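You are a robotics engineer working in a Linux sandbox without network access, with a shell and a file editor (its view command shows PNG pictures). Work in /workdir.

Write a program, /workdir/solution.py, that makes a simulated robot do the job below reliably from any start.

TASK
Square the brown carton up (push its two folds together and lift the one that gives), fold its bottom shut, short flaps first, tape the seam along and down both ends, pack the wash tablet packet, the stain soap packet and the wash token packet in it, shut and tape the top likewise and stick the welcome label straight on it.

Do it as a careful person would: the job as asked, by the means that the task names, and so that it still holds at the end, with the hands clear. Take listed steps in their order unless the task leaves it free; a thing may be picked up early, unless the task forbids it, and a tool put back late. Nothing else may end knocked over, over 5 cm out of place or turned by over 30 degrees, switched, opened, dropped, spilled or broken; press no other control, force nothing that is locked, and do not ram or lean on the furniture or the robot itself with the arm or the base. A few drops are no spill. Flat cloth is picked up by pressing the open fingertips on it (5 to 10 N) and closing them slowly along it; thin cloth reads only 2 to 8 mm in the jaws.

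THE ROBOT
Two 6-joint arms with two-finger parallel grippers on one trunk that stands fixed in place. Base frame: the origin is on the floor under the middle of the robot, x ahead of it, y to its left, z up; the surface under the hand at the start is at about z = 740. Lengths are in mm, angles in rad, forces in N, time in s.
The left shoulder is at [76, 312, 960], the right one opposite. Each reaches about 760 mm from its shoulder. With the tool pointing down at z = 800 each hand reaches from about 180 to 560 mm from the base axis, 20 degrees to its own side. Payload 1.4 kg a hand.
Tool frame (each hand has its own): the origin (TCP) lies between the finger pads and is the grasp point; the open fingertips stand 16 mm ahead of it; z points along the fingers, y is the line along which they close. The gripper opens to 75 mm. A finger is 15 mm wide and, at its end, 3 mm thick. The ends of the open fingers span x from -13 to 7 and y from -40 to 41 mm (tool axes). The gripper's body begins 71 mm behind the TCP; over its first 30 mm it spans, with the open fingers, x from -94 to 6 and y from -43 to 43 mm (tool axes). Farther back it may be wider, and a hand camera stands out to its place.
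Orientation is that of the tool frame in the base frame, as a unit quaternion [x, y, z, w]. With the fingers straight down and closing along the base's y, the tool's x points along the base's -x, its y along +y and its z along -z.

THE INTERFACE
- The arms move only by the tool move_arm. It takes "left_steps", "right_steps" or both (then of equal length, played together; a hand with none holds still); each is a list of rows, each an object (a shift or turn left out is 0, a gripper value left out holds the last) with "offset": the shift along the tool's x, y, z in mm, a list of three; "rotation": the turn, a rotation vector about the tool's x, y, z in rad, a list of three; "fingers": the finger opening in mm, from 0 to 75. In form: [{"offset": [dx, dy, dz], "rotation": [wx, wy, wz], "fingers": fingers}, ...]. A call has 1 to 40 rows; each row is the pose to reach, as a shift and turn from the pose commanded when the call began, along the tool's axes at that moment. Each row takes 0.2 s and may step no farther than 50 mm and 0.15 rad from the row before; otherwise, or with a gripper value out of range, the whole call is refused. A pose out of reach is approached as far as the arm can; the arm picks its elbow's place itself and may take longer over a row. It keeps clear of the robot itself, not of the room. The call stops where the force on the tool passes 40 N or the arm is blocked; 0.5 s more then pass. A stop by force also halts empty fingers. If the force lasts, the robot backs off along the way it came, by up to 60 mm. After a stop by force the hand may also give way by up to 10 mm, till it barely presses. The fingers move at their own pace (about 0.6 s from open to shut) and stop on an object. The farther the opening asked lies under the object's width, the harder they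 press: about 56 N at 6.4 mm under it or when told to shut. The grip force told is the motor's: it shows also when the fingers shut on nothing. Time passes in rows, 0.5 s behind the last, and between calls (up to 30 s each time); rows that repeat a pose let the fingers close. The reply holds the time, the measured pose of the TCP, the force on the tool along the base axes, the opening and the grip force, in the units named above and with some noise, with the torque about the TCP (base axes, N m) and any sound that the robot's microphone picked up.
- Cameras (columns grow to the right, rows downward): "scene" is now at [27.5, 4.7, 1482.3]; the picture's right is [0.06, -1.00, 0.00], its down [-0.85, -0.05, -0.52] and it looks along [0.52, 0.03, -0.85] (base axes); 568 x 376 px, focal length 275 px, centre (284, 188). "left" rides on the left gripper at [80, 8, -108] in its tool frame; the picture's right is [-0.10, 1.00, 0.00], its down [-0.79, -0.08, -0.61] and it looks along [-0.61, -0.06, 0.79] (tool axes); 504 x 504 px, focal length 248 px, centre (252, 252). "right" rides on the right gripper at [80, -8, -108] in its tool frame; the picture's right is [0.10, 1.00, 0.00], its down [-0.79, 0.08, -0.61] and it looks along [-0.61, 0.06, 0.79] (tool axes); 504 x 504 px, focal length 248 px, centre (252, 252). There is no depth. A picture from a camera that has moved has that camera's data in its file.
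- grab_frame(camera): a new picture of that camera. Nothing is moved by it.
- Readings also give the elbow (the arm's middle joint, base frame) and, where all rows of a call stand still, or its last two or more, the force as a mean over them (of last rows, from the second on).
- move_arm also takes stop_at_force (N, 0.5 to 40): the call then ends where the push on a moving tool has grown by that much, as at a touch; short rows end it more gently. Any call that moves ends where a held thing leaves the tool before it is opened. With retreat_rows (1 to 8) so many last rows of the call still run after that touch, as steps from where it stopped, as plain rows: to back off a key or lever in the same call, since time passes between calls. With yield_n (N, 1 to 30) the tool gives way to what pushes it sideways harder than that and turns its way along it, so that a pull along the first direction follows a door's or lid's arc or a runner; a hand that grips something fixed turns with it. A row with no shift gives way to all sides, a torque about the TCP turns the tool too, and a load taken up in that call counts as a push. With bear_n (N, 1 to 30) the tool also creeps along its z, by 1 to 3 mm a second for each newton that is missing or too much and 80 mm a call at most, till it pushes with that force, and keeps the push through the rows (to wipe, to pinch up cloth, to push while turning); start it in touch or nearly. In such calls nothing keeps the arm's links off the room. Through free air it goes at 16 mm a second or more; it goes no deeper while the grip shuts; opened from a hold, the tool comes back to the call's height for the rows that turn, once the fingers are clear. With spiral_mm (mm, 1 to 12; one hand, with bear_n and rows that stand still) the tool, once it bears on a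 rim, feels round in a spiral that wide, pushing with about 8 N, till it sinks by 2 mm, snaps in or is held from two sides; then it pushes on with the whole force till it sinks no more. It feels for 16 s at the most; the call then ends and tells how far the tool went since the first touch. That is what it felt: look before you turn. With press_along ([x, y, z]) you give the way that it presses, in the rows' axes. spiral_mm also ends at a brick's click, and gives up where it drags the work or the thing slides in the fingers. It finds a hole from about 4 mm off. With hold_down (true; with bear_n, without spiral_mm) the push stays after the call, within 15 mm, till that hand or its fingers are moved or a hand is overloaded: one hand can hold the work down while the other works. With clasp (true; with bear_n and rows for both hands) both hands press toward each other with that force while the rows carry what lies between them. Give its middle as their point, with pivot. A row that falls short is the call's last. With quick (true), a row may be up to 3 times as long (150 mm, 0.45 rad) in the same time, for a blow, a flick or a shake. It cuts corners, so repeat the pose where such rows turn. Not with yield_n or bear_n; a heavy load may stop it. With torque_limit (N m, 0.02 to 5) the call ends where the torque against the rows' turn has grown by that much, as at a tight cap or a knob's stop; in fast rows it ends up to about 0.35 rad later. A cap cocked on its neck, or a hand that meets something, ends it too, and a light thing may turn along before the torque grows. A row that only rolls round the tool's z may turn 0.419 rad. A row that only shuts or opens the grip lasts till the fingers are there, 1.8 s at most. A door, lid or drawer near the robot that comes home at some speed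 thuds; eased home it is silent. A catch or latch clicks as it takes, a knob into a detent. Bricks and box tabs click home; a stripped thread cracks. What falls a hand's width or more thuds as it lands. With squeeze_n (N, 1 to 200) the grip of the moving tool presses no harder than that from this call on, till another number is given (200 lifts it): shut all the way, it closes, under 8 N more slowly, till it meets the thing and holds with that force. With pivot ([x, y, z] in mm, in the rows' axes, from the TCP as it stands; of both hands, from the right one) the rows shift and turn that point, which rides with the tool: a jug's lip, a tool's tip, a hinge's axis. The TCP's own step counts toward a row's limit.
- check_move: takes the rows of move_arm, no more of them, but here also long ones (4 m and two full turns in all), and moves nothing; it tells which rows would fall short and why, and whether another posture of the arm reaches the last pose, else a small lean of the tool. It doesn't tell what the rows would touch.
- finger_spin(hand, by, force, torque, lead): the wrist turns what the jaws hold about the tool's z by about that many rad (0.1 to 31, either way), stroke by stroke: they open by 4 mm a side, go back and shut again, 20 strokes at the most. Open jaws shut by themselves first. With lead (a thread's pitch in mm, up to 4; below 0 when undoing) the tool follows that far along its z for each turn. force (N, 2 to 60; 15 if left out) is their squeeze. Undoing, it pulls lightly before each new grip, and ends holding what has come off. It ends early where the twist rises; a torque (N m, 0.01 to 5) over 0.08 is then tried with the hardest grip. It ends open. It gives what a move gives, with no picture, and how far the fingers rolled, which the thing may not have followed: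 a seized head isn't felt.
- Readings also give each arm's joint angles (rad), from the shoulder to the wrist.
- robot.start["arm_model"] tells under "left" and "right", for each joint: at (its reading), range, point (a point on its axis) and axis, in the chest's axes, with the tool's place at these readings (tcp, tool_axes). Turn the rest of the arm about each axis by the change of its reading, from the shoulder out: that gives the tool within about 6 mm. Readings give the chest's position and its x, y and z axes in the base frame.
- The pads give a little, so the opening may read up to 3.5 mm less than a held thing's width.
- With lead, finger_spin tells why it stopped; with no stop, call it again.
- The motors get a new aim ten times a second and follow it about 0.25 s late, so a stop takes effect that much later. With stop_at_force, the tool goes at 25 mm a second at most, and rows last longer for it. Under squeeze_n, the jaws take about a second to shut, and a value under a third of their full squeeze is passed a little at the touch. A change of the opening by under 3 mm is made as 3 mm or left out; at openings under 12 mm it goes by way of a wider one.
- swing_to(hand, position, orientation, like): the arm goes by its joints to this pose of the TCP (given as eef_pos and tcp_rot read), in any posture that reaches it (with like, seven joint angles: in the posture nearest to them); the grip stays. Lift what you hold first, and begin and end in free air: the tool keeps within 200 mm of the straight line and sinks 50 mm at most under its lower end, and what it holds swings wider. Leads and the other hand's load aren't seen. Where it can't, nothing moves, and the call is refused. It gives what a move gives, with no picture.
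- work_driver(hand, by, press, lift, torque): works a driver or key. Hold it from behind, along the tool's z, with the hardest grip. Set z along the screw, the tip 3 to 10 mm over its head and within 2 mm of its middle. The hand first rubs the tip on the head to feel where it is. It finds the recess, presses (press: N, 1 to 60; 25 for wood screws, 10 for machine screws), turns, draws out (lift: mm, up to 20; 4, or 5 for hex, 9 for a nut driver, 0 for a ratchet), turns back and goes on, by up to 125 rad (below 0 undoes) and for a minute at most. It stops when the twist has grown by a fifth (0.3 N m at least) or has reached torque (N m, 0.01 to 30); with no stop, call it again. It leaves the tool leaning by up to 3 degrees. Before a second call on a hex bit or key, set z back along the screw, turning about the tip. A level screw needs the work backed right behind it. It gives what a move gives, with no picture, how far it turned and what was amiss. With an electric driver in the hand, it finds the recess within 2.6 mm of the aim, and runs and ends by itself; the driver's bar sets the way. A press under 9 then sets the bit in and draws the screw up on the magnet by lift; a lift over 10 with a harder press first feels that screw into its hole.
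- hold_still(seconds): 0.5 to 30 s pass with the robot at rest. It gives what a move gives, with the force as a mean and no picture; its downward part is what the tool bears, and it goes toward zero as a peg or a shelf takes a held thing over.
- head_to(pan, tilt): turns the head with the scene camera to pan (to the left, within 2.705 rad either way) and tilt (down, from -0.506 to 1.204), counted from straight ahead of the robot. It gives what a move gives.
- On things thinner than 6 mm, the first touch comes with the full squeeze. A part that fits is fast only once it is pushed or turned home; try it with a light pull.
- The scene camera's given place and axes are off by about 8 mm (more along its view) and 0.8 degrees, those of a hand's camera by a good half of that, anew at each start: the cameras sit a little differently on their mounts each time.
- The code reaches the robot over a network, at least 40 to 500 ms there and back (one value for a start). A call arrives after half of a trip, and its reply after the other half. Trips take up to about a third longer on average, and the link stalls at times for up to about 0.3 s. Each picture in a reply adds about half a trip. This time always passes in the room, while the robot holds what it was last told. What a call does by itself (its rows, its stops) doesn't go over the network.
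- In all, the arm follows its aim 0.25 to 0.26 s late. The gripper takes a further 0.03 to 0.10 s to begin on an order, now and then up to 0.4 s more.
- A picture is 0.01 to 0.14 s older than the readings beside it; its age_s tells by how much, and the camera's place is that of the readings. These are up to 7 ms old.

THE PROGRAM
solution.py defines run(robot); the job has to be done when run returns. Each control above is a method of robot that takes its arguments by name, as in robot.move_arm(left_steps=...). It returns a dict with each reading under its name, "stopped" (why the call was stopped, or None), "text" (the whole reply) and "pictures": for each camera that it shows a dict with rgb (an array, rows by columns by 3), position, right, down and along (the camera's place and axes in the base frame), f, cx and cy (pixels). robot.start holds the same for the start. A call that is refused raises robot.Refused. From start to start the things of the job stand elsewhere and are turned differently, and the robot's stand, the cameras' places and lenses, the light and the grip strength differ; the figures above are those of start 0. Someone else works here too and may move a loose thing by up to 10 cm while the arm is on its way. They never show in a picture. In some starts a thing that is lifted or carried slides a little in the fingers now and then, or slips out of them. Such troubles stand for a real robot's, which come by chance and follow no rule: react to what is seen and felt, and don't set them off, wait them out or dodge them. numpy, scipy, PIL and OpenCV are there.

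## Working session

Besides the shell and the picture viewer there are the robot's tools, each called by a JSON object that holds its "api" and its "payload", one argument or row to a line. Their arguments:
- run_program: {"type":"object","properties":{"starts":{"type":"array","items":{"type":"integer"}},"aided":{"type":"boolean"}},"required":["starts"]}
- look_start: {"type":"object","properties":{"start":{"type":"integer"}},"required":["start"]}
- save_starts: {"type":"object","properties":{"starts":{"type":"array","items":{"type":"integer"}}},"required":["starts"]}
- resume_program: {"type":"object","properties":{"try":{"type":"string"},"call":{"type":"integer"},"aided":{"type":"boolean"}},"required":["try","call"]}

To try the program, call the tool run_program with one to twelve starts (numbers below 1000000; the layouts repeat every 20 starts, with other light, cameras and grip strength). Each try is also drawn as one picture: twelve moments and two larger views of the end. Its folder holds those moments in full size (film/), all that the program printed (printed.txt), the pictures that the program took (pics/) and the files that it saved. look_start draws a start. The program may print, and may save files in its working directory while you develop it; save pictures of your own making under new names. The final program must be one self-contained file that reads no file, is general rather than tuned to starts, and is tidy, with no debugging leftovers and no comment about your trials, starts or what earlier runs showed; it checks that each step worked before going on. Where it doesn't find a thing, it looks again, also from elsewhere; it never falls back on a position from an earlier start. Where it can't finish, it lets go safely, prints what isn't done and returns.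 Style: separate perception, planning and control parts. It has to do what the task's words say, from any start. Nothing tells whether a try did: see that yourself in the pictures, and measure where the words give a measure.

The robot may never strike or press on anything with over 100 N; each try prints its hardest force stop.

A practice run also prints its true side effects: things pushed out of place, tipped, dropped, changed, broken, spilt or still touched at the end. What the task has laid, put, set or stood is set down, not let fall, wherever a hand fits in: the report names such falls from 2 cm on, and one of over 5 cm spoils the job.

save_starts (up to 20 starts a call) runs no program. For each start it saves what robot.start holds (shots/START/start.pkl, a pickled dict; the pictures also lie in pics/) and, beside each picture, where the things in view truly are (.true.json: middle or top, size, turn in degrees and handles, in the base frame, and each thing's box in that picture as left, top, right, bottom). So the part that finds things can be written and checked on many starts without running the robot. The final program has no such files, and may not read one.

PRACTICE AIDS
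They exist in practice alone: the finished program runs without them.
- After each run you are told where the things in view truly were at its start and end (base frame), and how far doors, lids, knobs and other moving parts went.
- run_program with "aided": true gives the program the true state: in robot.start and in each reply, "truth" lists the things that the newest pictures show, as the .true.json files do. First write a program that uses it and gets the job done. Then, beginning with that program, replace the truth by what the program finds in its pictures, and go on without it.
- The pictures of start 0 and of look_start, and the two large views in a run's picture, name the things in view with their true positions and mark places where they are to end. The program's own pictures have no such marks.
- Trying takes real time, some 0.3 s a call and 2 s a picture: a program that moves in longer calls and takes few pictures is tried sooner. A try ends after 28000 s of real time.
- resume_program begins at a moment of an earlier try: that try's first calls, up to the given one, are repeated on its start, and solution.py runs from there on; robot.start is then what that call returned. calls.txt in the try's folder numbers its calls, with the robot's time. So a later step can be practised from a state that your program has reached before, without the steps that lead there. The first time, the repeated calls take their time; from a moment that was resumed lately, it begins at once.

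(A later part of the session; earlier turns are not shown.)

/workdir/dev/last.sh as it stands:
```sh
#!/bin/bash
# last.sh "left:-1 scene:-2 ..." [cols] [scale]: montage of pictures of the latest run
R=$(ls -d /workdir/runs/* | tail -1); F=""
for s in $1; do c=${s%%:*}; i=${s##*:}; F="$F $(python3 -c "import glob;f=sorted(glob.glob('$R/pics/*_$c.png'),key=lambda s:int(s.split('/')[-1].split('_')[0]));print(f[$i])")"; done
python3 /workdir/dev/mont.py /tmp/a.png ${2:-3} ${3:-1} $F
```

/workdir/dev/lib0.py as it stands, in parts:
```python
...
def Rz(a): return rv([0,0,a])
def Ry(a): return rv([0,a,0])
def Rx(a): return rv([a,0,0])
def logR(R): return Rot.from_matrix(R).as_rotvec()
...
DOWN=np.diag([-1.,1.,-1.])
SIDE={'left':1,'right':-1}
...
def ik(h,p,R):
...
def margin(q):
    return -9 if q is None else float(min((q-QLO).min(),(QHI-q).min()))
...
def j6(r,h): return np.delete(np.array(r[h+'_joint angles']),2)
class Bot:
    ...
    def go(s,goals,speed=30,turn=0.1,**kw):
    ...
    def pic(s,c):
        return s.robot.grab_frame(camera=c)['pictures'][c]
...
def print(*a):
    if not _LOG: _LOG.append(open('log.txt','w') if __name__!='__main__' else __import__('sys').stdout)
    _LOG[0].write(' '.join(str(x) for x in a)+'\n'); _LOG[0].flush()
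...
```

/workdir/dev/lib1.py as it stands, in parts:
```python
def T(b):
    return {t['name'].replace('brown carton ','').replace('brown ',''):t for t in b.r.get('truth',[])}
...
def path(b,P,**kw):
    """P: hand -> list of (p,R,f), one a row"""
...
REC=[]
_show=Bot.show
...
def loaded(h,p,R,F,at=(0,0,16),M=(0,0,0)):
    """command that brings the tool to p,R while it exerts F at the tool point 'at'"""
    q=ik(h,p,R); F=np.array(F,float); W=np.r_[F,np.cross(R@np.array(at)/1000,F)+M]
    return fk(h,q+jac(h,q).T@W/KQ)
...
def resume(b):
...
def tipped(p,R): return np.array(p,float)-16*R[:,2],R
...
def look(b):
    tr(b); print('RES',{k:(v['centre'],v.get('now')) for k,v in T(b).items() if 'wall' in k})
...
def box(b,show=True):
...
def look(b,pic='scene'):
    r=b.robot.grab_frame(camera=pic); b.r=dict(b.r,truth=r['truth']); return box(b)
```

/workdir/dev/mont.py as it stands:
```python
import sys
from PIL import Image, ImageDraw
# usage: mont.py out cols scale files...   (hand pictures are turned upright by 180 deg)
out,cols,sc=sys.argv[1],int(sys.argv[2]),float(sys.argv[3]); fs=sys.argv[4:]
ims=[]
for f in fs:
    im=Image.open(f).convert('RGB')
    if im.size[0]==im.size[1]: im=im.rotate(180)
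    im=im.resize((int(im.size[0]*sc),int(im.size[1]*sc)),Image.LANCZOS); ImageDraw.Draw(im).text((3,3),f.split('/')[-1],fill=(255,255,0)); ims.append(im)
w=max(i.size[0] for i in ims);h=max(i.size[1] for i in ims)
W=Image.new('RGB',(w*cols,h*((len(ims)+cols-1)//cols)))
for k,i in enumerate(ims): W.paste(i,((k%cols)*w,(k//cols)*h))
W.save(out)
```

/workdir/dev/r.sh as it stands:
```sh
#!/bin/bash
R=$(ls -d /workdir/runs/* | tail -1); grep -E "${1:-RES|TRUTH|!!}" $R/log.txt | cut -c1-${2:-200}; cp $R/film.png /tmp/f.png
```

{"api": "resume_program", "payload": {
  "try": "020_start8",
  "call": 37,
  "aided": true
}}

```text
start 8: the program ran to its end; ended at 68 s after 20 calls; force stops 0; side effects: wc carton right is still touched; wc carton left is still touched; picture: runs/023_start8/film.png
truly, at the start (base frame, mm): brown carton middle [476.0, 97.0, 742.0], turned -90.0 degrees; wash tablet packet middle [575.0, 414.0, 758.0], turned -31.0 degrees; brown carton inside top [431.0, 97.0, 818.0], turned -90.0 degrees; stain soap packet middle [348.0, 355.0, 755.0], turned 94.0 degrees; wash token packet middle [683.0, 122.0, 755.0], turned -36.0 degrees; welcome label middle [590.0, -235.0, 815.0], turned -90.0 degrees; brown carton back bottom flap middle [387.0, -53.0, 751.0], turned to 0.0 degrees (shut 90.0, open 0.0); brown carton left bottom flap middle [391.0, 132.0, 748.0], turned to 0.0 degrees (shut 90.0, open 0.0); brown carton left wall middle [476.0, 132.0, 748.0], turned to 2.0 degrees (shut 90.0, open 0.0); brown carton front bottom flap middle [387.0, 97.0, 742.0], turned to 0.0 degrees (shut 90.0, open 0.0); brown carton back wall middle [476.0, -53.0, 751.0], turned to 178.0 degrees (shut 90.0, open 0.0); brown carton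 left top flap middle [561.0, 132.0, 748.0], turned to 0.0 degrees (shut 90.0, open 0.0); brown carton front top flap middle [565.0, 97.0, 742.0], turned to 0.0 degrees (shut 90.0, open 0.0); brown carton back top flap middle [564.0, -53.0, 751.0], turned to 0.0 degrees (shut 90.0, open 0.0)
truly, at the end (base frame, mm): brown carton middle [418.0, 80.0, 764.0], turned -94.0 degrees; wash tablet packet middle [575.0, 414.0, 758.0], turned -31.0 degrees; stain soap packet middle [347.0, 353.0, 755.0], turned 95.0 degrees; wash token packet middle [683.0, 122.0, 755.0], turned -36.0 degrees; welcome label middle [590.0, -235.0, 815.0], turned -90.0 degrees; brown carton left wall middle [424.0, 175.0, 818.0], turned to 67.5 degrees (shut 90.0, open 0.0); brown carton right wall middle [410.0, -43.0, 862.0], turned to 67.5 degrees (shut 90.0, open 0.0); brown carton left top flap middle [509.0, 170.0, 818.0], turned to 0.0 degrees (shut 90.0, open 0.0); brown carton right top flap middle [495.0, -49.0, 862.0], turned to -0.0 degrees (shut 90.0, open 0.0); brown carton left bottom flap middle [339.0, 181.0, 818.0], turned to 0.0 degrees (shut 90.0, open 0.0); brown carton right bottom flap middle [325.0, -38.0, 862.0], turned to -0.0 degrees (shut 90.0, open 0.0); brown carton back wall middle [416.0, 53.0, 915.0], turned to 112.5 degrees (shut 90.0, open 0.0); brown carton front top flap middle [507.0, 74.0, 764.0], turned to 0.0 degrees (shut 90.0, open 0.0); brown carton front bottom flap middle [329.0, 85.0, 764.0], turned to 0.1 degrees (shut 90.0, open 0.0); brown carton back top flap middle [505.0, 47.0, 915.0], turned to 0.0 degrees (shut 90.0, open 0.0); brown carton back bottom flap middle [328.0, 58.0, 915.0], turned to 0.0 degrees (shut 90.0, open 0.0)
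truly, parts that move: brown carton back bottom flap turns from 90 (shut) to 0 (open) degrees: 0 at the start, 0 to 0 on the way, 0 at the end; brown carton left bottom flap turns from 90 (shut) to 0 (open) degrees: 0 at the start, 0 to 0 on the way, 0 at the end; brown carton left wall turns from 90 (shut) to 0 (open) degrees: 2 at the start, 2 to 80.9 on the way, 67.5 at the end; brown carton front bottom flap turns from 90 (shut) to 0 (open) degrees: 0 at the start, 0 to 0.1 on the way, 0.1 at the end; brown carton back wall turns from 90 (shut) to 0 (open) degrees: 178 at the start, 99.1 to 178 on the way, 112.5 at the end; brown carton left top flap turns from 90 (shut) to 0 (open) degrees: 0 at the start, 0 to 0 on the way, 0 at the end; brown carton front top flap turns from 90 (shut) to 0 (open) degrees: 0 at the start, 0 to 0 on the way, 0 at the end; brown carton back top flap turns from 90 (shut) to 0 (open) degrees: 0 at the start, 0 to 0 on the way, 0 at the end
```

```bash
/workdir/dev/r.sh . 220; /workdir/dev/last.sh "left:-3 left:-2 left:-1 right:-3 right:-2 right:-1" 3 0.9
```

```text
resumed from /workdir/runs/022_start8/rec.pkl
BOX [422.8  72.4 817.8] yaw -91.0 X [  -2. -100.   -0.] Z [100.  -2.   0.] W 80.9  res 0.7
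  t 51.9 l [411 269 802] err [-2 -2 -2] F [ 2  0 -1] w 0.0 
  t 51.9 r [ 418 -191  913] err [-2  0 -4] F [0 0 0] w 0.0 
BOX [422.8  72.4 817.8] yaw -91.0 X [  -2. -100.   -0.] Z [100.  -2.   0.] W 80.9  res 0.7
  t 54.7 l [421 240 921] err [ 2  1 -1] F [ 3  2 -1] w 0.0 
  t 54.7 r [413 -94 921] err [ 0 -1 -1] F [2 1 0] w 0.0 
BOX [422.8  72.4 817.8] yaw -91.0 X [  -2. -100.   -0.] Z [100.  -2.   0.] W 80.9  res 0.7
  t 58.1 l [421 229 825] err [2 1 2] F [0 0 1] w 0.0 
  t 58.1 r [413 -84 824] err [-1 -1  2] F [-1 -1  1] w 0.0 
BOX [422.8  72.4 817.8] yaw -91.0 X [  -2. -100.   -0.] Z [100.  -2.   0.] W 80.9  res 0.7
30 [426.9 215.4 819.9] [420.  -70.6 819.6]
  t 59.2 l [419 213 823] err [0 0 0] F [1 1 0] w 0.0 
  t 59.2 r [413 -70 824] err [-1 -1  1] F [0 0 0] w 0.0 
BOX [422.8  72.4 817.8] yaw -91.0 X [  -2. -100.   -0.] Z [100.  -2.   0.] W 80.9  res 0.7
15 [425.3 199.4 818. ] [419.2 -56.1 818.7]
BOX [422.8  72.4 817.7] yaw -91.0 X [  -2. -100.   -0.] Z [100.  -2.   0.] W 80.9  res 0.7
  t 61.2 l [419 207 823] err [1 1 0] F [0 1 0] w 0.0 
  t 61.2 r [412 -62 823] err [-2 -1  0] F [-1  0  1] w 0.0 
BOX [422.8  72.4 817.7] yaw -91.0 X [  -2. -100.   -0.] Z [100.  -2.   0.] W 80.9  res 0.7
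8 [425.4 193.3 817.9] [419.  -48.5 818. ]
  t 62.2 l [420 204 823] err [1 2 0] F [ 0  0 -1] w 0.0 
  t 62.2 r [413 -59 823] err [-1 -1  0] F [ 1  1 -2] w 0.0 
BOX [422.8  69.8 817.5] yaw -91.0 X [  -2. -100.   -0.] Z [100.  -2.  -0.] W 78.8  res 0.8
4 [425.6 190.2 817.7] [419.9 -44.9 817.7]
  t 63.1 l [423 203 822] err [4 4 0] F [1 2 0] w 0.0 
  t 63.1 r [415 -58 821] err [ 0 -4 -1] F [-2 -4  2] w 0.0 
BOX [422.8  69.4 817.5] yaw -91.0 X [  -2. -100.   -0.] Z [100.  -2.  -0.] W 78.6  res 0.7
0 [429.  188.9 817.6] [421.6 -43.9 816.1]
BOX [422.8  69.4 817.4] yaw -91.0 X [  -2. -100.   -0.] Z [100.  -2.  -0.] W 78.6  res 0.7
  t 65.2 l [425 202 822] err [6 8 0] F [0 4 0] w 0.0 
  t 65.2 r [416 -56 820] err [ 1 -7 -3] F [-1 -3  0] w 0.0 
BOX [421.2  69.8 818.7] yaw -91.7 X [  -3. -100.    1.] Z [100.  -3.  -0.] W 78.6  res 0.8
-4 [431.3 188.6 817.2] [422.5 -42.5 815. ]
  t 66.1 l [426 199 822] err [ 8  9 -1] F [1 6 2] w 0.0 
  t 66.1 r [416 -54 817] err [ 1 -8 -6] F [-2 -4  1] w 0.0 
BOX [417.3  69.4 827.5] yaw -93.6 X [ -6. -99.   9.] Z [100.  -6.  -0.] W 78.6  res 0.8
-8 [433.  185.6 816.9] [422.6 -40.1 811.7]
  t 67.0 l [428 196 822] err [ 9  9 -1] F [0 3 0] w 0.0 
  t 67.0 r [416 -50 818] err [ 2 -8 -4] F [-1 -3  0] w 0.0 
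BOX [417.   66.5 839.5] yaw -93.6 X [ -6. -98.  20.] Z [100.  -6.  -0.] W 68.2  res 0.8
-12 [434.2 182.  816.8] [423.2 -36.2 812.9]
BOX [417.   66.  839.7] yaw -93.7 X [ -6. -98.  20.] Z [100.  -6.  -0.] W 67.5  res 0.7
```

View /tmp/a.png

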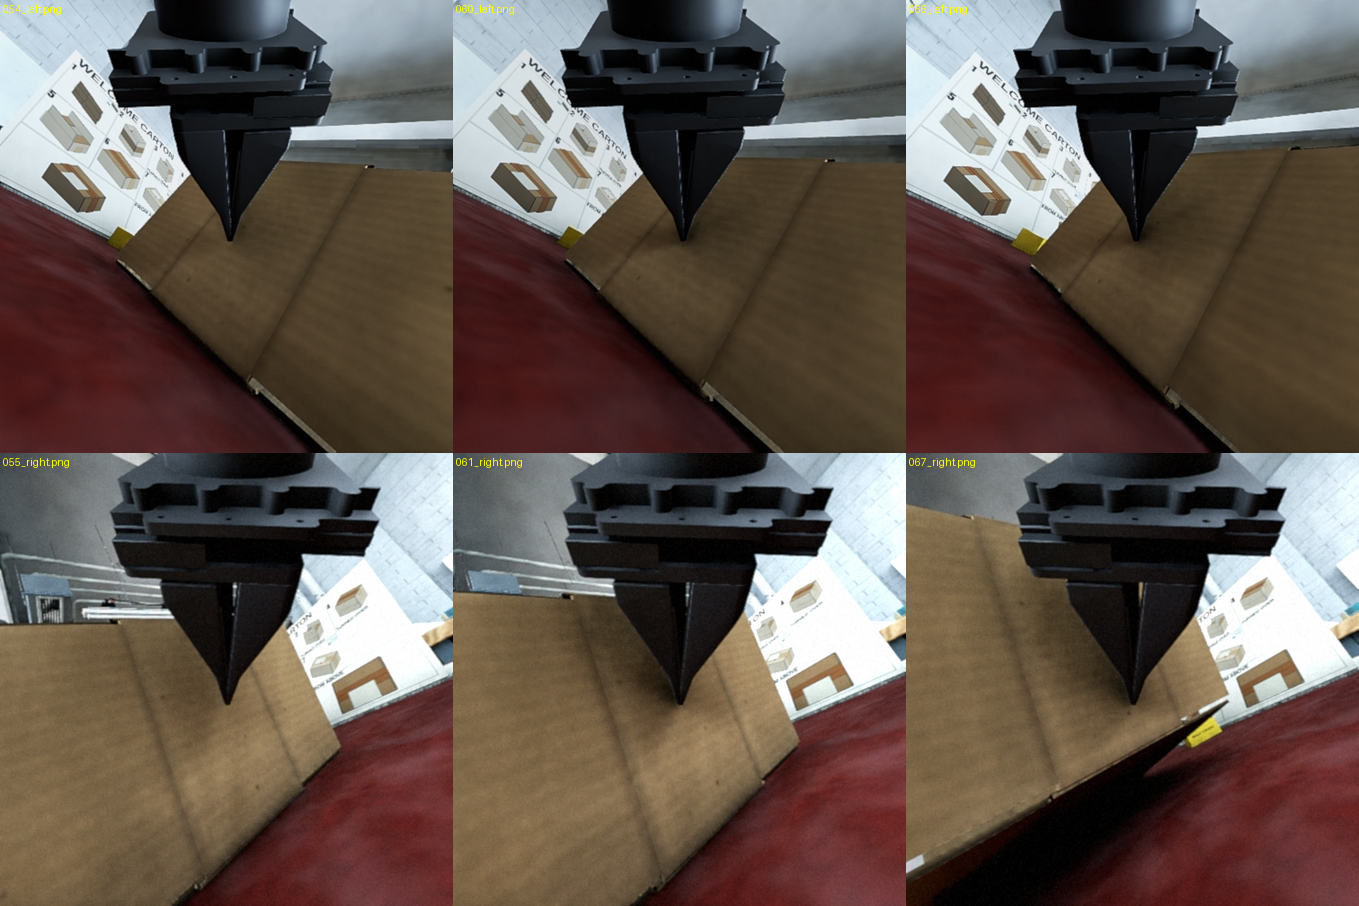

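```bash
cd /workdir/dev; cat > e6.py <<'EOF'
def cp(h,c,yaw,half,tau,pitch,roll,dz):
    s=SIDE[h]; Y=Rz(yaw)
    return tipped(c+Y@[0,s*half,-s*dz],Y@Ry(-np.radians(pitch))@Rx(-s*np.radians(tau))@DOWN@Rz(np.radians(roll*s)))
CASES=[(78,20,0,0),(55,0,90,0),(55,0,-90,0),(78,20,0,12)]
def run(robot):
    b=Bot(robot); resume(b); c,R=look(b)
    b.go({h:(b.cmd[h][0]+[0,SIDE[h]*50,60],b.cmd[h][1],0) for h in SIDE})
    for tau,pi,ro,w in CASES:
        c,R=box(b); yaw=np.arctan2(R[1,0],R[0,0])+np.pi/2; print('CASE',tau,pi,ro,w); c=c+ez*10
        P=lambda d,z:{h:(*cp(h,c+ez*z,yaw,112+d,tau,pi,ro,5),w) for h in SIDE}
        if min(margin(ik(h,*v[:2])) for h,v in P(30,0).items())<0 or cp('left',c,yaw,0,tau,pi,ro,0)[1][1,0]>0.3: print('skip'); continue
        b.go(P(40,40)); b.go(P(20,0)); b.go(P(2,0),speed=8); b.go(P(-7,0),speed=3); box(b)
        b.go(P(-7,30),speed=5); box(b); b.r=robot.hold_still(seconds=4); box(b); b.pic('right'); look(b)
        b.go(P(-7,0),speed=5); b.go(P(40,0),speed=6); b.go(P(40,40))
if __name__=='__main__':
    for k in CASES: print([(ik(h,*cp(h,np.array([422,72,828.]),0,140,*k[:3],5)),cp(h,np.array([422,72,828.]),0,140,*k[:3],5)[1][:,0]) for h in SIDE])
EOF
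cat lib0.py lib1.py e6.py > ../solution.py; python3 ../solution.py
```

```text
[(array([-0.2,  1.1,  1.4,  1.3,  0.2, -1. ]), array([-0.9,  0. , -0.3])), (array([ 0.1,  0.8,  2. , -0.5,  0.3,  0.5]), array([-0.9,  0. , -0.3]))]
[(array([-0.1,  0.6,  1.8,  0.9,  0.6, -1.7]), array([-0. ,  0.6, -0.8])), (array([ 0.3,  0.5,  1.9,  0.3,  0.7, -1.1]), array([-0. , -0.6, -0.8]))]
[(array([-0.2,  0.8,  1.8,  0.9,  0.6,  1.2]), array([-0. , -0.6,  0.8])), (array([0.2, 0.7, 2. , 0.2, 0.6, 1.8]), array([-0. ,  0.6,  0.8]))]
[(array([-0.2,  1.1,  1.4,  1.3,  0.2, -1. ]), array([-0.9,  0. , -0.3])), (array([ 0.1,  0.8,  2. , -0.5,  0.3,  0.5]), array([-0.9,  0. , -0.3]))]
```

{"api": "resume_program", "payload": {
  "try": "020_start8",
  "call": 37,
  "aided": true
}}

```text
start 8: the program ran to its end; ended at 115 s after 35 calls; force stops 0; side effects: none; picture: runs/024_start8/film.png
truly, at the start (base frame, mm): brown carton middle [476.0, 97.0, 742.0], turned -90.0 degrees; wash tablet packet middle [575.0, 414.0, 758.0], turned -31.0 degrees; brown carton inside top [431.0, 97.0, 818.0], turned -90.0 degrees; stain soap packet middle [348.0, 355.0, 755.0], turned 94.0 degrees; wash token packet middle [683.0, 122.0, 755.0], turned -36.0 degrees; welcome label middle [590.0, -235.0, 815.0], turned -90.0 degrees; brown carton back bottom flap middle [387.0, -53.0, 751.0], turned to 0.0 degrees (shut 90.0, open 0.0); brown carton left bottom flap middle [391.0, 132.0, 748.0], turned to 0.0 degrees (shut 90.0, open 0.0); brown carton left wall middle [476.0, 132.0, 748.0], turned to 2.0 degrees (shut 90.0, open 0.0); brown carton front bottom flap middle [387.0, 97.0, 742.0], turned to 0.0 degrees (shut 90.0, open 0.0); brown carton back wall middle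 [476.0, -53.0, 751.0], turned to 178.0 degrees (shut 90.0, open 0.0); brown carton left top flap middle [561.0, 132.0, 748.0], turned to 0.0 degrees (shut 90.0, open 0.0); brown carton front top flap middle [565.0, 97.0, 742.0], turned to 0.0 degrees (shut 90.0, open 0.0); brown carton back top flap middle [564.0, -53.0, 751.0], turned to 0.0 degrees (shut 90.0, open 0.0)
truly, at the end (base frame, mm): brown carton middle [423.0, 46.0, 742.0], turned -94.0 degrees; wash tablet packet middle [575.0, 414.0, 758.0], turned -31.0 degrees; stain soap packet middle [348.0, 355.0, 755.0], turned 94.0 degrees; wash token packet middle [683.0, 122.0, 755.0], turned -36.0 degrees; welcome label middle [590.0, -235.0, 815.0], turned -90.0 degrees; brown carton right wall middle [415.0, -76.0, 818.0], turned to 82.2 degrees (shut 90.0, open 0.0); brown carton left wall middle [430.0, 147.0, 818.0], turned to 82.2 degrees (shut 90.0, open 0.0); brown carton right bottom flap middle [331.0, -71.0, 818.0], turned to -0.0 degrees (shut 90.0, open 0.0); brown carton right top flap middle [500.0, -81.0, 818.0], turned to -0.0 degrees (shut 90.0, open 0.0); brown carton left top flap middle [514.0, 142.0, 818.0], turned to 0.0 degrees (shut 90.0, open 0.0); brown carton left bottom flap middle [345.0, 153.0, 818.0], turned to 0.0 degrees (shut 90.0, open 0.0); brown carton back wall middle [422.0, 25.0, 894.0], turned to 97.8 degrees (shut 90.0, open 0.0); brown carton back bottom flap middle [333.0, 31.0, 894.0], turned to 0.0 degrees (shut 90.0, open 0.0); brown carton back top flap middle [510.0, 20.0, 894.0], turned to 0.0 degrees (shut 90.0, open 0.0); brown carton front bottom flap middle [334.0, 51.0, 742.0], turned to 0.1 degrees (shut 90.0, open 0.0); brown carton front top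 flap middle [512.0, 40.0, 742.0], turned to 0.1 degrees (shut 90.0, open 0.0)
truly, parts that move: brown carton back bottom flap turns from 90 (shut) to 0 (open) degrees: 0 at the start, 0 to 0 on the way, 0 at the end; brown carton left bottom flap turns from 90 (shut) to 0 (open) degrees: 0 at the start, 0 to 0 on the way, 0 at the end; brown carton left wall turns from 90 (shut) to 0 (open) degrees: 2 at the start, 2 to 97.4 on the way, 82.2 at the end; brown carton front bottom flap turns from 90 (shut) to 0 (open) degrees: 0 at the start, 0 to 0.1 on the way, 0.1 at the end; brown carton back wall turns from 90 (shut) to 0 (open) degrees: 178 at the start, 82.6 to 178 on the way, 97.8 at the end; brown carton left top flap turns from 90 (shut) to 0 (open) degrees: 0 at the start, 0 to 0 on the way, 0 at the end; brown carton front top flap turns from 90 (shut) to 0 (open) degrees: 0 at the start, 0 to 0.1 on the way, 0.1 at the end; brown carton back top flap turns from 90 (shut) to 0 (open) degrees: 0 at the start, 0 to 0 on the way, 0 at the end
```

```bash
/workdir/dev/r.sh . 220 | grep -E -B2 'BOX|CASE' | grep -v '^--'
```

```text
resumed from /workdir/runs/023_start8/rec.pkl
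BOX [422.8  72.4 817.8] yaw -91.0 X [  -2. -100.   -0.] Z [100.  -2.   0.] W 80.9  res 0.7
  t 51.9 l [411 269 802] err [-2 -2 -2] F [ 2  0 -1] w 0.0 
  t 51.9 r [ 418 -191  913] err [-2  0 -4] F [0 0 0] w 0.0 
BOX [422.8  72.4 817.8] yaw -91.0 X [  -2. -100.   -0.] Z [100.  -2.   0.] W 80.9  res 0.7
CASE 78 20 0 0
  t 58.2 l [426 203 824] err [ 2 10 -1] F [1 6 0] w 0.0 
  t 58.2 r [423 -58 839] err [  4 -10   3] F [-1 -6  0] w 0.0 
BOX [426.7  70.5 818. ] yaw -90.7 X [  -1. -100.    0.] Z [100.  -1.   0.] W 82.6  res 0.6
  t 60.1 l [426 202 847] err [ 2  9 -9] F [ 1  2 -1] w 0.0 
  t 60.1 r [421 -56 862] err [ 2 -8 -4] F [ 0 -3  0] w 0.0 
BOX [425.5  69.4 840.6] yaw -91.3 X [  -2. -100.   -1.] Z [100.  -2.  -1.] W 90.9  res 0.8
BOX [425.4  69.3 840.6] yaw -91.4 X [  -2. -100.   -1.] Z [100.  -2.  -1.] W 91.8  res 0.8
BOX [425.4  69.2 840.5] yaw -91.4 X [  -2. -100.   -1.] Z [100.  -2.  -1.] W 91.9  res 0.7
  t 71.0 l [426 239 862] err [ 2 -1 -4] F [ 3  2 -2] w 0.0 
  t 71.0 r [417 -94 873] err [-2  2 -3] F [ 2  0 -2] w 0.0 
BOX [424.3  56.  818. ] yaw -91.2 X [  -2. -100.    0.] Z [100.  -2.  -0.] W 82.2  res 0.7
CASE 55 0 90 0
skip
BOX [424.3  56.  818. ] yaw -91.2 X [  -2. -100.    0.] Z [100.  -2.  -0.] W 82.2  res 0.7
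CASE 55 0 -90 0
  t 79.9 l [430 181 829] err [ 4  7 -3] F [2 3 0] w 0.0 
  t 79.9 r [424 -71 838] err [ 2 -9 -4] F [-3 -3  2] w 0.0 
BOX [420.8  50.5 840.5] yaw -92.7 X [ -5. -98.  21.] Z [100.  -5.   0.] W 70.1  res 0.8
  t 81.8 l [427 177 858] err [ 0  3 -4] F [2 2 0] w 0.0 
  t 81.8 r [422 -69 864] err [ 0 -7 -8] F [-3 -3  0] w 0.0 
BOX [422.   52.5 846.5] yaw -92.2 X [ -4. -96.  26.] Z [100.  -4.  -0.] W 65.4  res 0.7
BOX [422.   52.6 847. ] yaw -92.2 X [ -4. -96.  27.] Z [100.  -4.  -0.] W 65.1  res 0.7
BOX [422.   52.6 847. ] yaw -92.2 X [ -4. -96.  27.] Z [100.  -4.  -0.] W 65.1  res 0.7
  t 92.7 l [427 220 871] err [-1 -1 -1] F [-1  0 -2] w 0.0 
  t 92.7 r [ 419 -109  879] err [-1  0 -3] F [ 0  1 -1] w 0.0 
BOX [421.3  59.2 813.3] yaw -92.7 X [  -5. -100.   -0.] Z [100.  -5.  -0.] W 68.1  res 0.9
CASE 78 20 0 12
  t 101.7 l [430 193 822] err [ 4 14  0] F [0 8 1] w 11.9 
  t 101.7 r [419 -73 835] err [  4 -12   3] F [-2 -8  2] w 11.9 
BOX [427.   60.6 816.5] yaw -92.6 X [  -5. -100.    0.] Z [100.  -5.  -0.] W 75.6  res 0.9
  t 103.7 l [428 189 843] err [ 2  9 -8] F [1 3 0] w 11.9 
  t 103.7 r [415 -70 857] err [ 1 -8 -4] F [ 1 -4 -1] w 11.9 
BOX [423.7  54.8 837.4] yaw -93.2 X [  -6. -100.   -1.] Z [100.  -6.  -1.] W 96.9  res 0.9
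BOX [423.7  55.  837.4] yaw -93.3 X [  -6. -100.   -1.] Z [100.  -6.  -1.] W 97.2  res 0.8
BOX [423.7  55.  837.4] yaw -93.3 X [  -6. -100.   -1.] Z [100.  -6.  -1.] W 97.2  res 0.8
```

```bash
cd /workdir/dev; cat > t.py <<'EOF'
exec(open('lib0.py').read().split('_LOG')[0]); np.set_printoptions(precision=2)
def pose(h,tip,tau,pitch,spin):
    s=SIDE[h]
    R=Ry(-np.radians(pitch))@Rx(-s*np.radians(tau))@DOWN@Rz(-s*np.radians(spin-pitch))
    return tip-16*R[:,2],R
print(pose('left',np.zeros(3),90,30,30)[1]-pose('left',np.zeros(3),90,0,30)[1])
for x in (330,420):
 for y0 in (0,70):
  for z in (825,900):
   for tau,pitch in ((78,0),(78,30),(78,60),(82,30)):
    out=[]
    for h in SIDE:
        ok=[p for p in range(-180,180,5) if margin(ik(h,*pose(h,np.array([x,y0+112*SIDE[h],z]),tau,pitch,p)))>0.03]
        out.append((ok[0],ok[-1],len(ok)*5-5) if ok else None)
    print(x,y0,z,tau,pitch,out)
EOF
python3 t.py
```

```text
[[ 0.  1.  0.]
 [ 0.  0.  0.]
 [-1.  0.  0.]]
330 0 825 78 0 [(-130, 110, 240), (-130, 110, 240)]
330 0 825 78 30 [(-100, 140, 240), (-100, 140, 240)]
330 0 825 78 60 [(20, 170, 150), (20, 170, 150)]
330 0 825 82 30 [(-100, 140, 240), (-100, 140, 240)]
330 0 900 78 0 [(-130, 110, 240), (-130, 110, 240)]
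330 0 900 78 30 [(-100, 140, 240), (-100, 140, 240)]
330 0 900 78 60 [(-60, 175, 235), (-60, 175, 235)]
330 0 900 82 30 [(-100, 140, 240), (-100, 140, 240)]
330 70 825 78 0 [(-70, 165, 235), (-175, 65, 240)]
330 70 825 78 30 [(-180, 175, 240), (-75, 110, 185)]
330 70 825 78 60 [(-180, 175, 245), None]
330 70 825 82 30 [(-180, 175, 240), (-45, 100, 145)]
330 70 900 78 0 [(-70, 165, 235), (-175, 65, 240)]
330 70 900 78 30 [(-180, 175, 240), (-125, 110, 235)]
330 70 900 78 60 [(-180, 175, 245), (-25, 155, 180)]
330 70 900 82 30 [(-180, 175, 240), (-125, 105, 230)]
420 0 825 78 0 [(-125, 115, 240), (-125, 115, 240)]
420 0 825 78 30 [(-95, 145, 240), (-95, 145, 240)]
420 0 825 78 60 [(-60, 175, 235), (-60, 175, 235)]
420 0 825 82 30 [(-95, 140, 235), (-95, 140, 235)]
420 0 900 78 0 [(-125, 115, 240), (-125, 115, 240)]
420 0 900 78 30 [(-95, 145, 240), (-95, 145, 240)]
420 0 900 78 60 [(-60, 175, 235), (-60, 175, 235)]
420 0 900 82 30 [(-95, 140, 235), (-95, 140, 235)]
420 70 825 78 0 [(-80, 160, 240), (-165, 70, 235)]
420 70 825 78 30 [(-180, 175, 240), (-120, 115, 235)]
420 70 825 78 60 [(-180, 175, 240), (-20, 160, 180)]
420 70 825 82 30 [(-180, 175, 235), (-125, 110, 235)]
420 70 900 78 0 [(-80, 160, 240), (-165, 70, 235)]
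420 70 900 78 30 [(-180, 175, 240), (-120, 115, 235)]
420 70 900 78 60 [(-180, 175, 240), (-70, 160, 230)]
420 70 900 82 30 [(-180, 175, 235), (-125, 110, 235)]
```

```bash
cd /workdir/dev; cat >> lib1.py <<'EOF'
def clasp_pose(h,c,yaw,half,spin,tau=79,dz=0):
    s=SIDE[h]; Y=Rz(yaw)
    R=Y@Rx(s*np.radians(90-tau))@Ry(-np.radians(spin))@Rx(-s*np.pi/2)@DOWN
    return tipped(c+Y@[0,s*half,0]+Y@Ry(-np.radians(spin))@[-s*dz*.7,0,-s*dz*.7]*1,R)
def tumble(b,c0,yaw0,c1,yaw1,p0,p1,zup,F=5,half=114,dz=0):
    G=lambda c,yaw,d,sp:{h:(*clasp_pose(h,c,yaw,half+d,sp,dz=dz),0) for h in SIDE}
    b.go(G(c0+ez*60,yaw0,40,p0)); b.go(G(c0,yaw0,25,p0)); b.go(G(c0,yaw0,2,p0),speed=8)
    def P(c,yaw,pi,F): return {h:(*loaded(h,*clasp_pose(h,c,yaw,half,pi,dz=dz),Rz(yaw)@[0,-SIDE[h]*F,.5]),0) for h in SIDE}
    b.go(P(c0,yaw0,p0,F),speed=4); look(b)
    up0=np.r_[c0[:2],zup]; up1=np.r_[c1[:2],zup]
    b.go(P(up0,yaw0,p0,F),speed=10); look(b)
    rows=[P(up0+(up1-up0)*u,yaw0+(yaw1-yaw0)*u,p0+(p1-p0)*u,F) for u in np.linspace(0,1,25)[1:]]
    path(b,{h:[r[h] for r in rows] for h in SIDE}); look(b)
    b.go(P(c1,yaw1,p1,F),speed=6); look(b)
    b.go(P(c1,yaw1,p1,0),speed=5)
    b.go(G(c1,yaw1,40,p1),speed=8); look(b)
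EOF
cat > e6.py <<'EOF'
def run(robot):
    b=Bot(robot); resume(b); c,R=look(b); yaw=np.arctan2(R[1,0],R[0,0])+np.pi/2
    b.go({h:(b.cmd[h][0]+[0,SIDE[h]*50,60],b.cmd[h][1],0) for h in SIDE})
    tumble(b,c,yaw,np.array([380,0,860.]),0,45,-45,905,dz=2)
    b.go({h:(np.array([300,SIDE[h]*300,950.]),DOWN,0) for h in SIDE}); look(b)
if __name__=='__main__':
    for c,sp in(([422,72,818],45),([422,72,905],45),([380,0,905],-45),([380,0,860],-45)): print([(ik(h,*clasp_pose(h,np.array(c),0,114,sp,dz=2)),clasp_pose(h,np.array(c),0,114,sp)[1][:,[0,2]].T.ravel()) for h in SIDE])
EOF
cat lib0.py lib1.py e6.py > ../solution.py; python3 ../solution.py
```

```text
[(array([-0.1,  1. ,  1.5,  1.3,  0.2, -1.5]), array([-0.7,  0.1, -0.7,  0. , -1. , -0.2])), (array([ 0.2,  0.8,  2. , -0.5,  0.3,  0.1]), array([-0.7, -0.1, -0.7,  0. ,  1. , -0.2]))]
[(array([-0.1,  0.8,  1.4,  1.5,  0.2, -1.5]), array([-0.7,  0.1, -0.7,  0. , -1. , -0.2])), (array([ 0.2,  0.5,  2. , -0.2,  0.3,  0.1]), array([-0.7, -0.1, -0.7,  0. ,  1. , -0.2]))]
[(array([0. , 0.6, 2. , 0.5, 0.2, 0.8]), array([-0.7, -0.1,  0.7, -0. , -1. , -0.2])), (array([0. , 0.7, 2. , 0.5, 0.2, 0.8]), array([-0.7,  0.1,  0.7, -0. ,  1. , -0.2]))]
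[(array([0. , 0.8, 2. , 0.3, 0.2, 0.8]), array([-0.7, -0.1,  0.7, -0. , -1. , -0.2])), (array([0. , 0.8, 2. , 0.4, 0.2, 0.8]), array([-0.7,  0.1,  0.7, -0. ,  1. , -0.2]))]
```

{"api": "resume_program", "payload": {
  "try": "020_start8",
  "call": 37,
  "aided": true
}}

```text
start 8: the program ran to its end; ended at 78 s after 18 calls; force stops 0; side effects: none; picture: runs/025_start8/film.png
truly, at the start (base frame, mm): brown carton middle [476.0, 97.0, 742.0], turned -90.0 degrees; wash tablet packet middle [575.0, 414.0, 758.0], turned -31.0 degrees; brown carton inside top [431.0, 97.0, 818.0], turned -90.0 degrees; stain soap packet middle [348.0, 355.0, 755.0], turned 94.0 degrees; wash token packet middle [683.0, 122.0, 755.0], turned -36.0 degrees; welcome label middle [590.0, -235.0, 815.0], turned -90.0 degrees; brown carton back bottom flap middle [387.0, -53.0, 751.0], turned to 0.0 degrees (shut 90.0, open 0.0); brown carton left bottom flap middle [391.0, 132.0, 748.0], turned to 0.0 degrees (shut 90.0, open 0.0); brown carton left wall middle [476.0, 132.0, 748.0], turned to 2.0 degrees (shut 90.0, open 0.0); brown carton front bottom flap middle [387.0, 97.0, 742.0], turned to 0.0 degrees (shut 90.0, open 0.0); brown carton back wall middle [476.0, -53.0, 751.0], turned to 178.0 degrees (shut 90.0, open 0.0); brown carton left top flap middle [561.0, 132.0, 748.0], turned to 0.0 degrees (shut 90.0, open 0.0); brown carton front top flap middle [565.0, 97.0, 742.0], turned to 0.0 degrees (shut 90.0, open 0.0); brown carton back top flap middle [564.0, -53.0, 751.0], turned to 0.0 degrees (shut 90.0, open 0.0)
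truly, at the end (base frame, mm): brown carton middle [394.0, 5.0, 742.0], turned -92.0 degrees; stain soap packet middle [344.0, 335.0, 755.0], turned 94.0 degrees; wash token packet middle [683.0, 122.0, 755.0], turned -36.0 degrees; welcome label middle [590.0, -235.0, 815.0], turned -90.0 degrees; brown carton left bottom flap middle [312.0, 110.0, 818.0], turned to -0.0 degrees (shut 90.0, open 0.0); brown carton right bottom flap middle [304.0, -114.0, 818.0], turned to 0.0 degrees (shut 90.0, open 0.0); brown carton left wall middle [397.0, 107.0, 818.0], turned to 82.2 degrees (shut 90.0, open 0.0); brown carton right wall middle [389.0, -117.0, 818.0], turned to 82.2 degrees (shut 90.0, open 0.0); brown carton left top flap middle [482.0, 104.0, 818.0], turned to 0.0 degrees (shut 90.0, open 0.0); brown carton right top flap middle [474.0, -120.0, 818.0], turned to -0.0 degrees (shut 90.0, open 0.0); brown carton back bottom flap middle [304.0, -12.0, 894.0], turned to 0.0 degrees (shut 90.0, open 0.0); brown carton back wall middle [393.0, -15.0, 894.0], turned to 97.8 degrees (shut 90.0, open 0.0); red tape gun middle [504.0, -388.0, 769.0], turned -2.0 degrees; brown carton back top flap middle [482.0, -18.0, 894.0], turned to 0.0 degrees (shut 90.0, open 0.0); brown carton front bottom flap middle [305.0, 8.0, 742.0], turned to 1.1 degrees (shut 90.0, open 0.0); label feeder middle [616.0, -235.0, 777.0], turned -90.0 degrees
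truly, parts that move: brown carton back bottom flap turns from 90 (shut) to 0 (open) degrees: 0 at the start, 0 to 0 on the way, 0 at the end; brown carton left bottom flap turns from 90 (shut) to 0 (open) degrees: 0 at the start, 0 to 0 on the way, -0 at the end; brown carton left wall turns from 90 (shut) to 0 (open) degrees: 2 at the start, 2 to 88.6 on the way, 82.2 at the end; brown carton front bottom flap turns from 90 (shut) to 0 (open) degrees: 0 at the start, 0 to 1.1 on the way, 1.1 at the end; brown carton back wall turns from 90 (shut) to 0 (open) degrees: 178 at the start, 91.4 to 178 on the way, 97.8 at the end; brown carton left top flap turns from 90 (shut) to 0 (open) degrees: 0 at the start, 0 to 0 on the way, 0 at the end; brown carton front top flap turns from 90 (shut) to 0 (open) degrees: 0 at the start, 0 to 0 on the way, 0 at the end; brown carton back top flap turns from 90 (shut) to 0 (open) degrees: 0 at the start, 0 to 0 on the way, 0 at the end
```

```bash
/workdir/dev/r.sh . 220 | grep -E -B2 'BOX|CASE' | grep -v '^--'
```

```text
resumed from /workdir/runs/024_start8/rec.pkl
BOX [422.8  72.4 817.8] yaw -91.0 X [  -2. -100.   -0.] Z [100.  -2.   0.] W 80.9  res 0.7
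  t 58.5 l [418 203 808] err [ -7  12 -18] F [0 1 0] w 0.0 
  t 58.5 r [416 -64 830] err [ -2 -16   1] F [ 0 -2 -1] w 0.0 
BOX [424.5  67.2 817.6] yaw -91.1 X [  -2. -100.   -0.] Z [100.  -2.   0.] W 78.7  res 0.8
  t 61.4 l [430 199 888] err [  5   8 -25] F [ 4  3 -2] w 0.0 
  t 61.4 r [421 -62 911] err [  4 -14  -5] F [-1 -2  0] w 0.0 
BOX [432.8  65.6 891.7] yaw -92.8 X [  -5. -100.    1.] Z [100.  -5.  -4.] W 88.6  res 0.8
  t 67.3 l [386 124 894] err [ 11   1 -17] F [ 0  1 -2] w 0.0 
  t 67.3 r [ 381 -131  917] err [ 2 -8  6] F [-2  1  1] w 0.0 
BOX [394.4  -2.8 848.4] yaw -91.0 X [ -2. -96.  27.] Z [100.  -2.  -0.] W 70.5 FB=1 res 0.8
  t 70.0 l [382 128 866] err [7 4 0] F [0 2 3] w 0.0 
  t 70.0 r [ 378 -135  874] err [ -1 -12   9] F [-1 -2  1] w 0.0 
BOX [393.7  -5.5 826.5] yaw -91.3 X [  -2. -100.    7.] Z [100.  -2.   0.] W 82.9 FB=1 res 0.7
  t 73.5 l [378 171 852] err [ -1   1 -11] F [-2 -1  1] w 0.0 
  t 73.5 r [ 377 -178  875] err [-5 -8 12] F [-1  1  1] w 0.0 
BOX [393.2  -5.  818. ] yaw -92.0 X [  -3. -100.    0.] Z [100.  -3.   0.] W 82.2 FB=1 res 0.8
  t 77.9 l [305 291 954] err [ 5 -9  4] F [2 0 0] w 0.0 
  t 77.9 r [ 300 -303  972] err [ 0 -3 22] F [ 3 -2  0] w 0.0 
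BOX [393.2  -5.  818. ] yaw -92.0 X [  -3. -100.    0.] Z [100.  -3.   0.] W 82.2 FB=1 res 0.8
```

```bash
cd /workdir/dev; cat > q.py <<'EOF'
import sys,glob
exec(open('lib0.py').read().split('_LOG')[0]); np.set_printoptions(precision=2,floatmode='fixed')
R0=sorted(glob.glob('/workdir/runs/*'))[-1]; t0=float(sys.argv[1]); t1=float(sys.argv[2]) if len(sys.argv)>2 else 1e9
for h,c,r in pickle.load(open(R0+'/rec.pkl','rb')):
    if t0<=r['time']<=t1:
        R=Rot.from_quat(r[h+'_tcp_rot']).as_matrix()
        print(r['time'],h[0],'cmd',ik(h,*c),'is',j6(r,h),'e',np.round(r[h+'_eef_pos']-c[0]).astype(int),np.round(np.degrees(logR(R@c[1].T))).astype(int),r['stopped'] or '')
EOF
python3 q.py 51; grep -i -E "short|reach|near|clear" $(ls -d /workdir/runs/* | tail -1)/calls.txt | head; python3 - <<'EOF'
import pickle
rec=pickle.load(open('/workdir/runs/025_start8/rec.pkl','rb'))
print(rec[-9][2]['text'])
EOF
```

```text
51.9 l cmd [-0.27  0.93  1.52  1.04  0.65 -0.44] is [-0.26  0.94  1.52  1.04  0.65 -0.44] e [-2 -1 -2] [0 0 0] 
51.9 r cmd [-0.06  0.64  1.51  1.10  0.62 -0.14] is [-0.06  0.65  1.52  1.10  0.62 -0.14] e [-2 -1 -4] [0 1 0] 
54.3 l cmd [-0.24  1.02  1.26  1.79  0.32 -1.73] is [-0.25  0.94  1.37  1.51  0.35 -1.39] e [ -1   5 -14] [5 6 4] 
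54.3 r cmd [ 0.12  0.59  1.98 -0.02  0.23 -0.18] is [ 0.09  0.57  1.94  0.16  0.27 -0.21] e [  1 -12   3] [-3  5 -2] 
55.7 l cmd [-0.21  1.12  1.31  1.57  0.29 -1.66] is [-0.23  1.03  1.45  1.29  0.34 -1.34] e [ -8   8 -12] [4 6 3] 
55.7 r cmd [ 0.15  0.77  2.02 -0.36  0.26 -0.05] is [ 0.12  0.72  2.01 -0.18  0.28 -0.10] e [ -3 -13   6] [-2  4 -2] 
57.0 l cmd [-0.15  1.06  1.40  1.40  0.25 -1.51] is [-0.17  1.00  1.53  1.13  0.31 -1.18] e [-10   9 -15] [4 9 4] 
57.0 r cmd [ 0.21  0.79  2.03 -0.53  0.30  0.09] is [ 0.18  0.74  2.03 -0.36  0.32  0.05] e [ -2 -14   5] [-2  4 -2] 
58.5 l cmd [-0.12  1.05  1.41  1.39  0.21 -1.49] is [-0.15  0.98  1.56  1.07  0.28 -1.12] e [ -7  12 -18] [5 7 4] 
58.5 r cmd [ 0.24  0.78  2.02 -0.56  0.29  0.11] is [ 0.21  0.74  2.03 -0.38  0.31  0.06] e [ -2 -16   1] [-3  5 -2] 
61.4 l cmd [-0.12  0.87  1.38  1.61  0.21 -1.49] is [-0.13  0.81  1.49  1.24  0.27 -1.07] e [  5   8 -25] [5 7 4] 
61.4 r cmd [ 0.24  0.53  2.00 -0.28  0.29  0.11] is [ 0.21  0.53  1.96 -0.10  0.31  0.08] e [  4 -14  -5] [-3  6 -3] 
67.3 l cmd [0.02 0.65 2.00 0.48 0.18 0.81] is [0.02 0.65 2.06 0.29 0.25 1.07] e [ 11   1 -17] [4 7 4] 
67.3 r cmd [0.02 0.66 1.98 0.49 0.18 0.81] is [-0.00  0.61  1.98  0.56  0.24  0.85] e [ 2 -8  6] [-3  4 -2] 
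70.0 l cmd [0.02 0.78 2.00 0.34 0.18 0.81] is [0.01 0.76 2.07 0.18 0.20 1.05] e [7 4 0] [1 6 4] 
70.0 r cmd [0.02 0.79 1.98 0.35 0.18 0.81] is [-0.01  0.74  2.00  0.45  0.24  0.83] e [ -1 -12   9] [-3  5 -2] 
71.5 l cmd [0.00 0.78 2.00 0.34 0.18 0.80] is [-0.00  0.77  2.06  0.19  0.24  1.02] e [  3   1 -11] [3 7 3] 
71.5 r cmd [0.00 0.79 1.98 0.35 0.18 0.80] is [-0.03  0.74  2.00  0.46  0.24  0.81] e [-4 -9  6] [-3  5 -2] 
73.5 l cmd [-0.11  0.90  1.79  0.97  0.22  0.26] is [-0.12  0.84  1.91  0.71  0.28  0.57] e [ -1   1 -11] [4 7 3] 
73.5 r cmd [-0.11  0.91  1.77  0.97  0.22  0.26] is [-0.14  0.84  1.82  0.97  0.26  0.36] e [-5 -8 12] [-2  5 -2] 
77.9 l cmd [-0.00  0.05  1.89  1.20  1.57  0.00] is [0.05 0.18 1.75 1.33 1.63 0.13] e [ 5 -9  4] [4 7 4] 
77.9 r cmd [ 0.00  0.05  1.89  1.20  1.57 -0.00] is [0.00 0.13 1.74 1.36 1.61 0.04] e [ 0 -3 22] [-2  5 -2] 
time: 67.3
left_eef_pos: [385.8, 124.1, 893.6]
left_tcp_rot: [-0.356, 0.705, -0.554, -0.264]
left_ft_force: [0.2, 0.8, -2.4]
left_torque: [-0.09, -0.1, -0.02]
left_width: 0.0
left_finger_force: 43.3
left_joint angles: [0.016, 0.648, 0.0, 2.056, 0.286, 0.253, 1.068]
left_elbow: [239.0, 297.1, 1170.9]
right_eef_pos: [380.9, -130.9, 917.3]
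right_tcp_rot: [0.328, 0.714, 0.561, -0.261]
right_ft_force: [-2.0, 1.0, 0.6]
right_torque: [-0.02, -0.06, -0.03]
right_width: 0.0
right_finger_force: 39.8
right_joint angles: [-0.002, 0.614, 0.0, 1.979, 0.565, 0.236, 0.85]
right_elbow: [231.8, -300.0, 1176.0]
left joints allow a turn about the tool's z of: [3.316, -0.873]
right joints allow a turn about the tool's z of: [1.222, -3.142]
chest position: [0.1, 0.1, 959.9]
chest axes: [[1.0, 0.0, 0.0], [0.0, 1.0, 0.0], [0.0, 0.0, 1.0]]
head pan, tilt: [0.251, 0.965]
```

```bash
cd /workdir/dev; python3 - <<'EOF'
import pickle,glob,re,collections
rec=pickle.load(open('/workdir/runs/025_start8/rec.pkl','rb'))
for h,c,r in rec:
    if r['time']==54.3 and h=='left': print([l for l in r['text'].split('\n') if not re.match(r'(left_|right_|chest|head|time)',l)]); print([k for k in r])
S=collections.Counter()
for f in glob.glob('/workdir/runs/*/rec.pkl'):
    for h,c,r in pickle.load(open(f,'rb')):
        for l in r['text'].split('\n'):
            if not re.match(r'(left_|right_|chest|head|time)',l): S[re.sub(r'-?[\d.]+','#',l)]+=1
for k,v in S.items(): print(v,k)
EOF
```

```text
['left hand out of reach, approached as far as the arm can: row 8 (row 8: joint 4 at its end (1 is at the shoulder); short by 5.0 mm and 0.052 rad)', "left joints allow a turn about the tool's z of: [0.524, -3.491]", "right joints allow a turn about the tool's z of: [2.269, -1.92]"]
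['stopped', 'text', 'time', 'left_eef_pos', 'left_tcp_rot', 'left_ft_force', 'left_torque', 'left_width', 'left_finger_force', 'left_joint angles', 'left_elbow', 'left hand out of reach, approached as far as the arm can', 'right_eef_pos', 'right_tcp_rot', 'right_ft_force', 'right_torque', 'right_width', 'right_finger_force', 'right_joint angles', 'right_elbow', "left joints allow a turn about the tool's z of", "right joints allow a turn about the tool's z of", 'chest position', 'chest axes', 'head pan, tilt', 'truth']
898 left joints allow a turn about the tool's z of: [#, #]
992 right joints allow a turn about the tool's z of: [#, #]
2 left hand out of reach, approached as far as the arm can: row # (row #: joint # at its end (# is at the shoulder); short by # mm and # rad)
1 stopped in row # (right hand): the held thing left the tool; the commanded pose is now the measured one
9 right hand out of reach, approached as far as the arm can: row # (row #: joint # at its end (# is at the shoulder); short by # mm and # rad)
14 stops so far: #, the hardest at # N
2 stopped in row # (right hand): the force on the tool passed its limit at # N (the readings are from after the stop); the commanded pose is now the measured one
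```

```bash
cd /workdir/dev; python3 - <<'EOF'
s=open('lib1.py').read()
s=s[:s.rindex('def clasp_pose')]+'''def clasp_pose(h,c,yaw,half,spin,lean,dz=0):
    s=SIDE[h]; Y=Rz(yaw)
    R=Y@Ry(-lean)@Rx(s*np.radians(11))@Ry(lean)@Ry(-np.radians(spin))@Rx(-s*np.pi/2)@DOWN
    return tipped(c+Y@[0,s*half,0]+Y@Ry(-np.radians(spin))@[-s*dz*.7,0,-s*dz*.7]*1,R)
def tumble(b,c0,yaw0,c1,yaw1,p0,p1,zup,F=5,half=114,dz=0):
    up0=np.r_[c0[:2],zup]; up1=np.r_[c1[:2],zup]
    keys=[(c0+ez*40,yaw0,40,p0),(c0,yaw0,25,p0),(c0,yaw0,-12,p0),(up0,yaw0,-12,p0),(up1,yaw1,-12,p1),(c1,yaw1,-12,p1),(c1,yaw1,30,p1)]
    L={h:max(np.radians(np.arange(-80,81,5)),key=lambda l:min(.3,*[margin(ik(h,*clasp_pose(h,c,y,half+d,sp,l))+[0,0,0,0,0.2,0]) for c,y,d,sp in keys])-abs(l)*.05) for h in SIDE}; print('lean',L)
    G=lambda c,yaw,d,sp:{h:(*clasp_pose(h,c,yaw,half+d,sp,L[h],dz=dz),0) for h in SIDE}
    b.go(G(c0+ez*40,yaw0,40,p0)); b.go(G(c0,yaw0,25,p0)); b.go(G(c0,yaw0,2,p0),speed=8)
    def P(c,yaw,pi,F): return {h:(*loaded(h,*clasp_pose(h,c,yaw,half,pi,L[h],dz=dz),Rz(yaw)@[0,-SIDE[h]*F,.5]),0) for h in SIDE}
    b.go(P(c0,yaw0,p0,F),speed=4); look(b)
    b.go(P(up0,yaw0,p0,F),speed=10); look(b)
    rows=[P(up0+(up1-up0)*u,yaw0+(yaw1-yaw0)*u,p0+(p1-p0)*u,F) for u in np.linspace(0,1,25)[1:]]
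    path(b,{h:[r[h] for r in rows] for h in SIDE}); look(b)
    b.go(P(c1,yaw1,p1,F),speed=6); look(b)
    b.go(P(c1,yaw1,p1,0),speed=5)
    b.go(G(c1,yaw1,30,p1),speed=8); look(b)
def show(s,h):
    if any('out of reach' in k for k in s.r):
        print('  !!',[(k,v) for k,v in s.r.items() if 'out of reach' in k]); s.cmd={k:s.pose(k) for k in SIDE}
    _show(s,h); REC.append((h,s.cmd[h],{k:v for k,v in s.r.items() if k not in('pictures','arm_model')})); pickle.dump(REC,open('rec.pkl','wb'))
Bot.show=show
'''
open('lib1.py','w').write(s)
s=open('e6.py').read(); open('e6.py','w').write(s[:s.index('if __name')])
EOF
cat lib0.py lib1.py e6.py > ../solution.py
```

```text
(no output)
```

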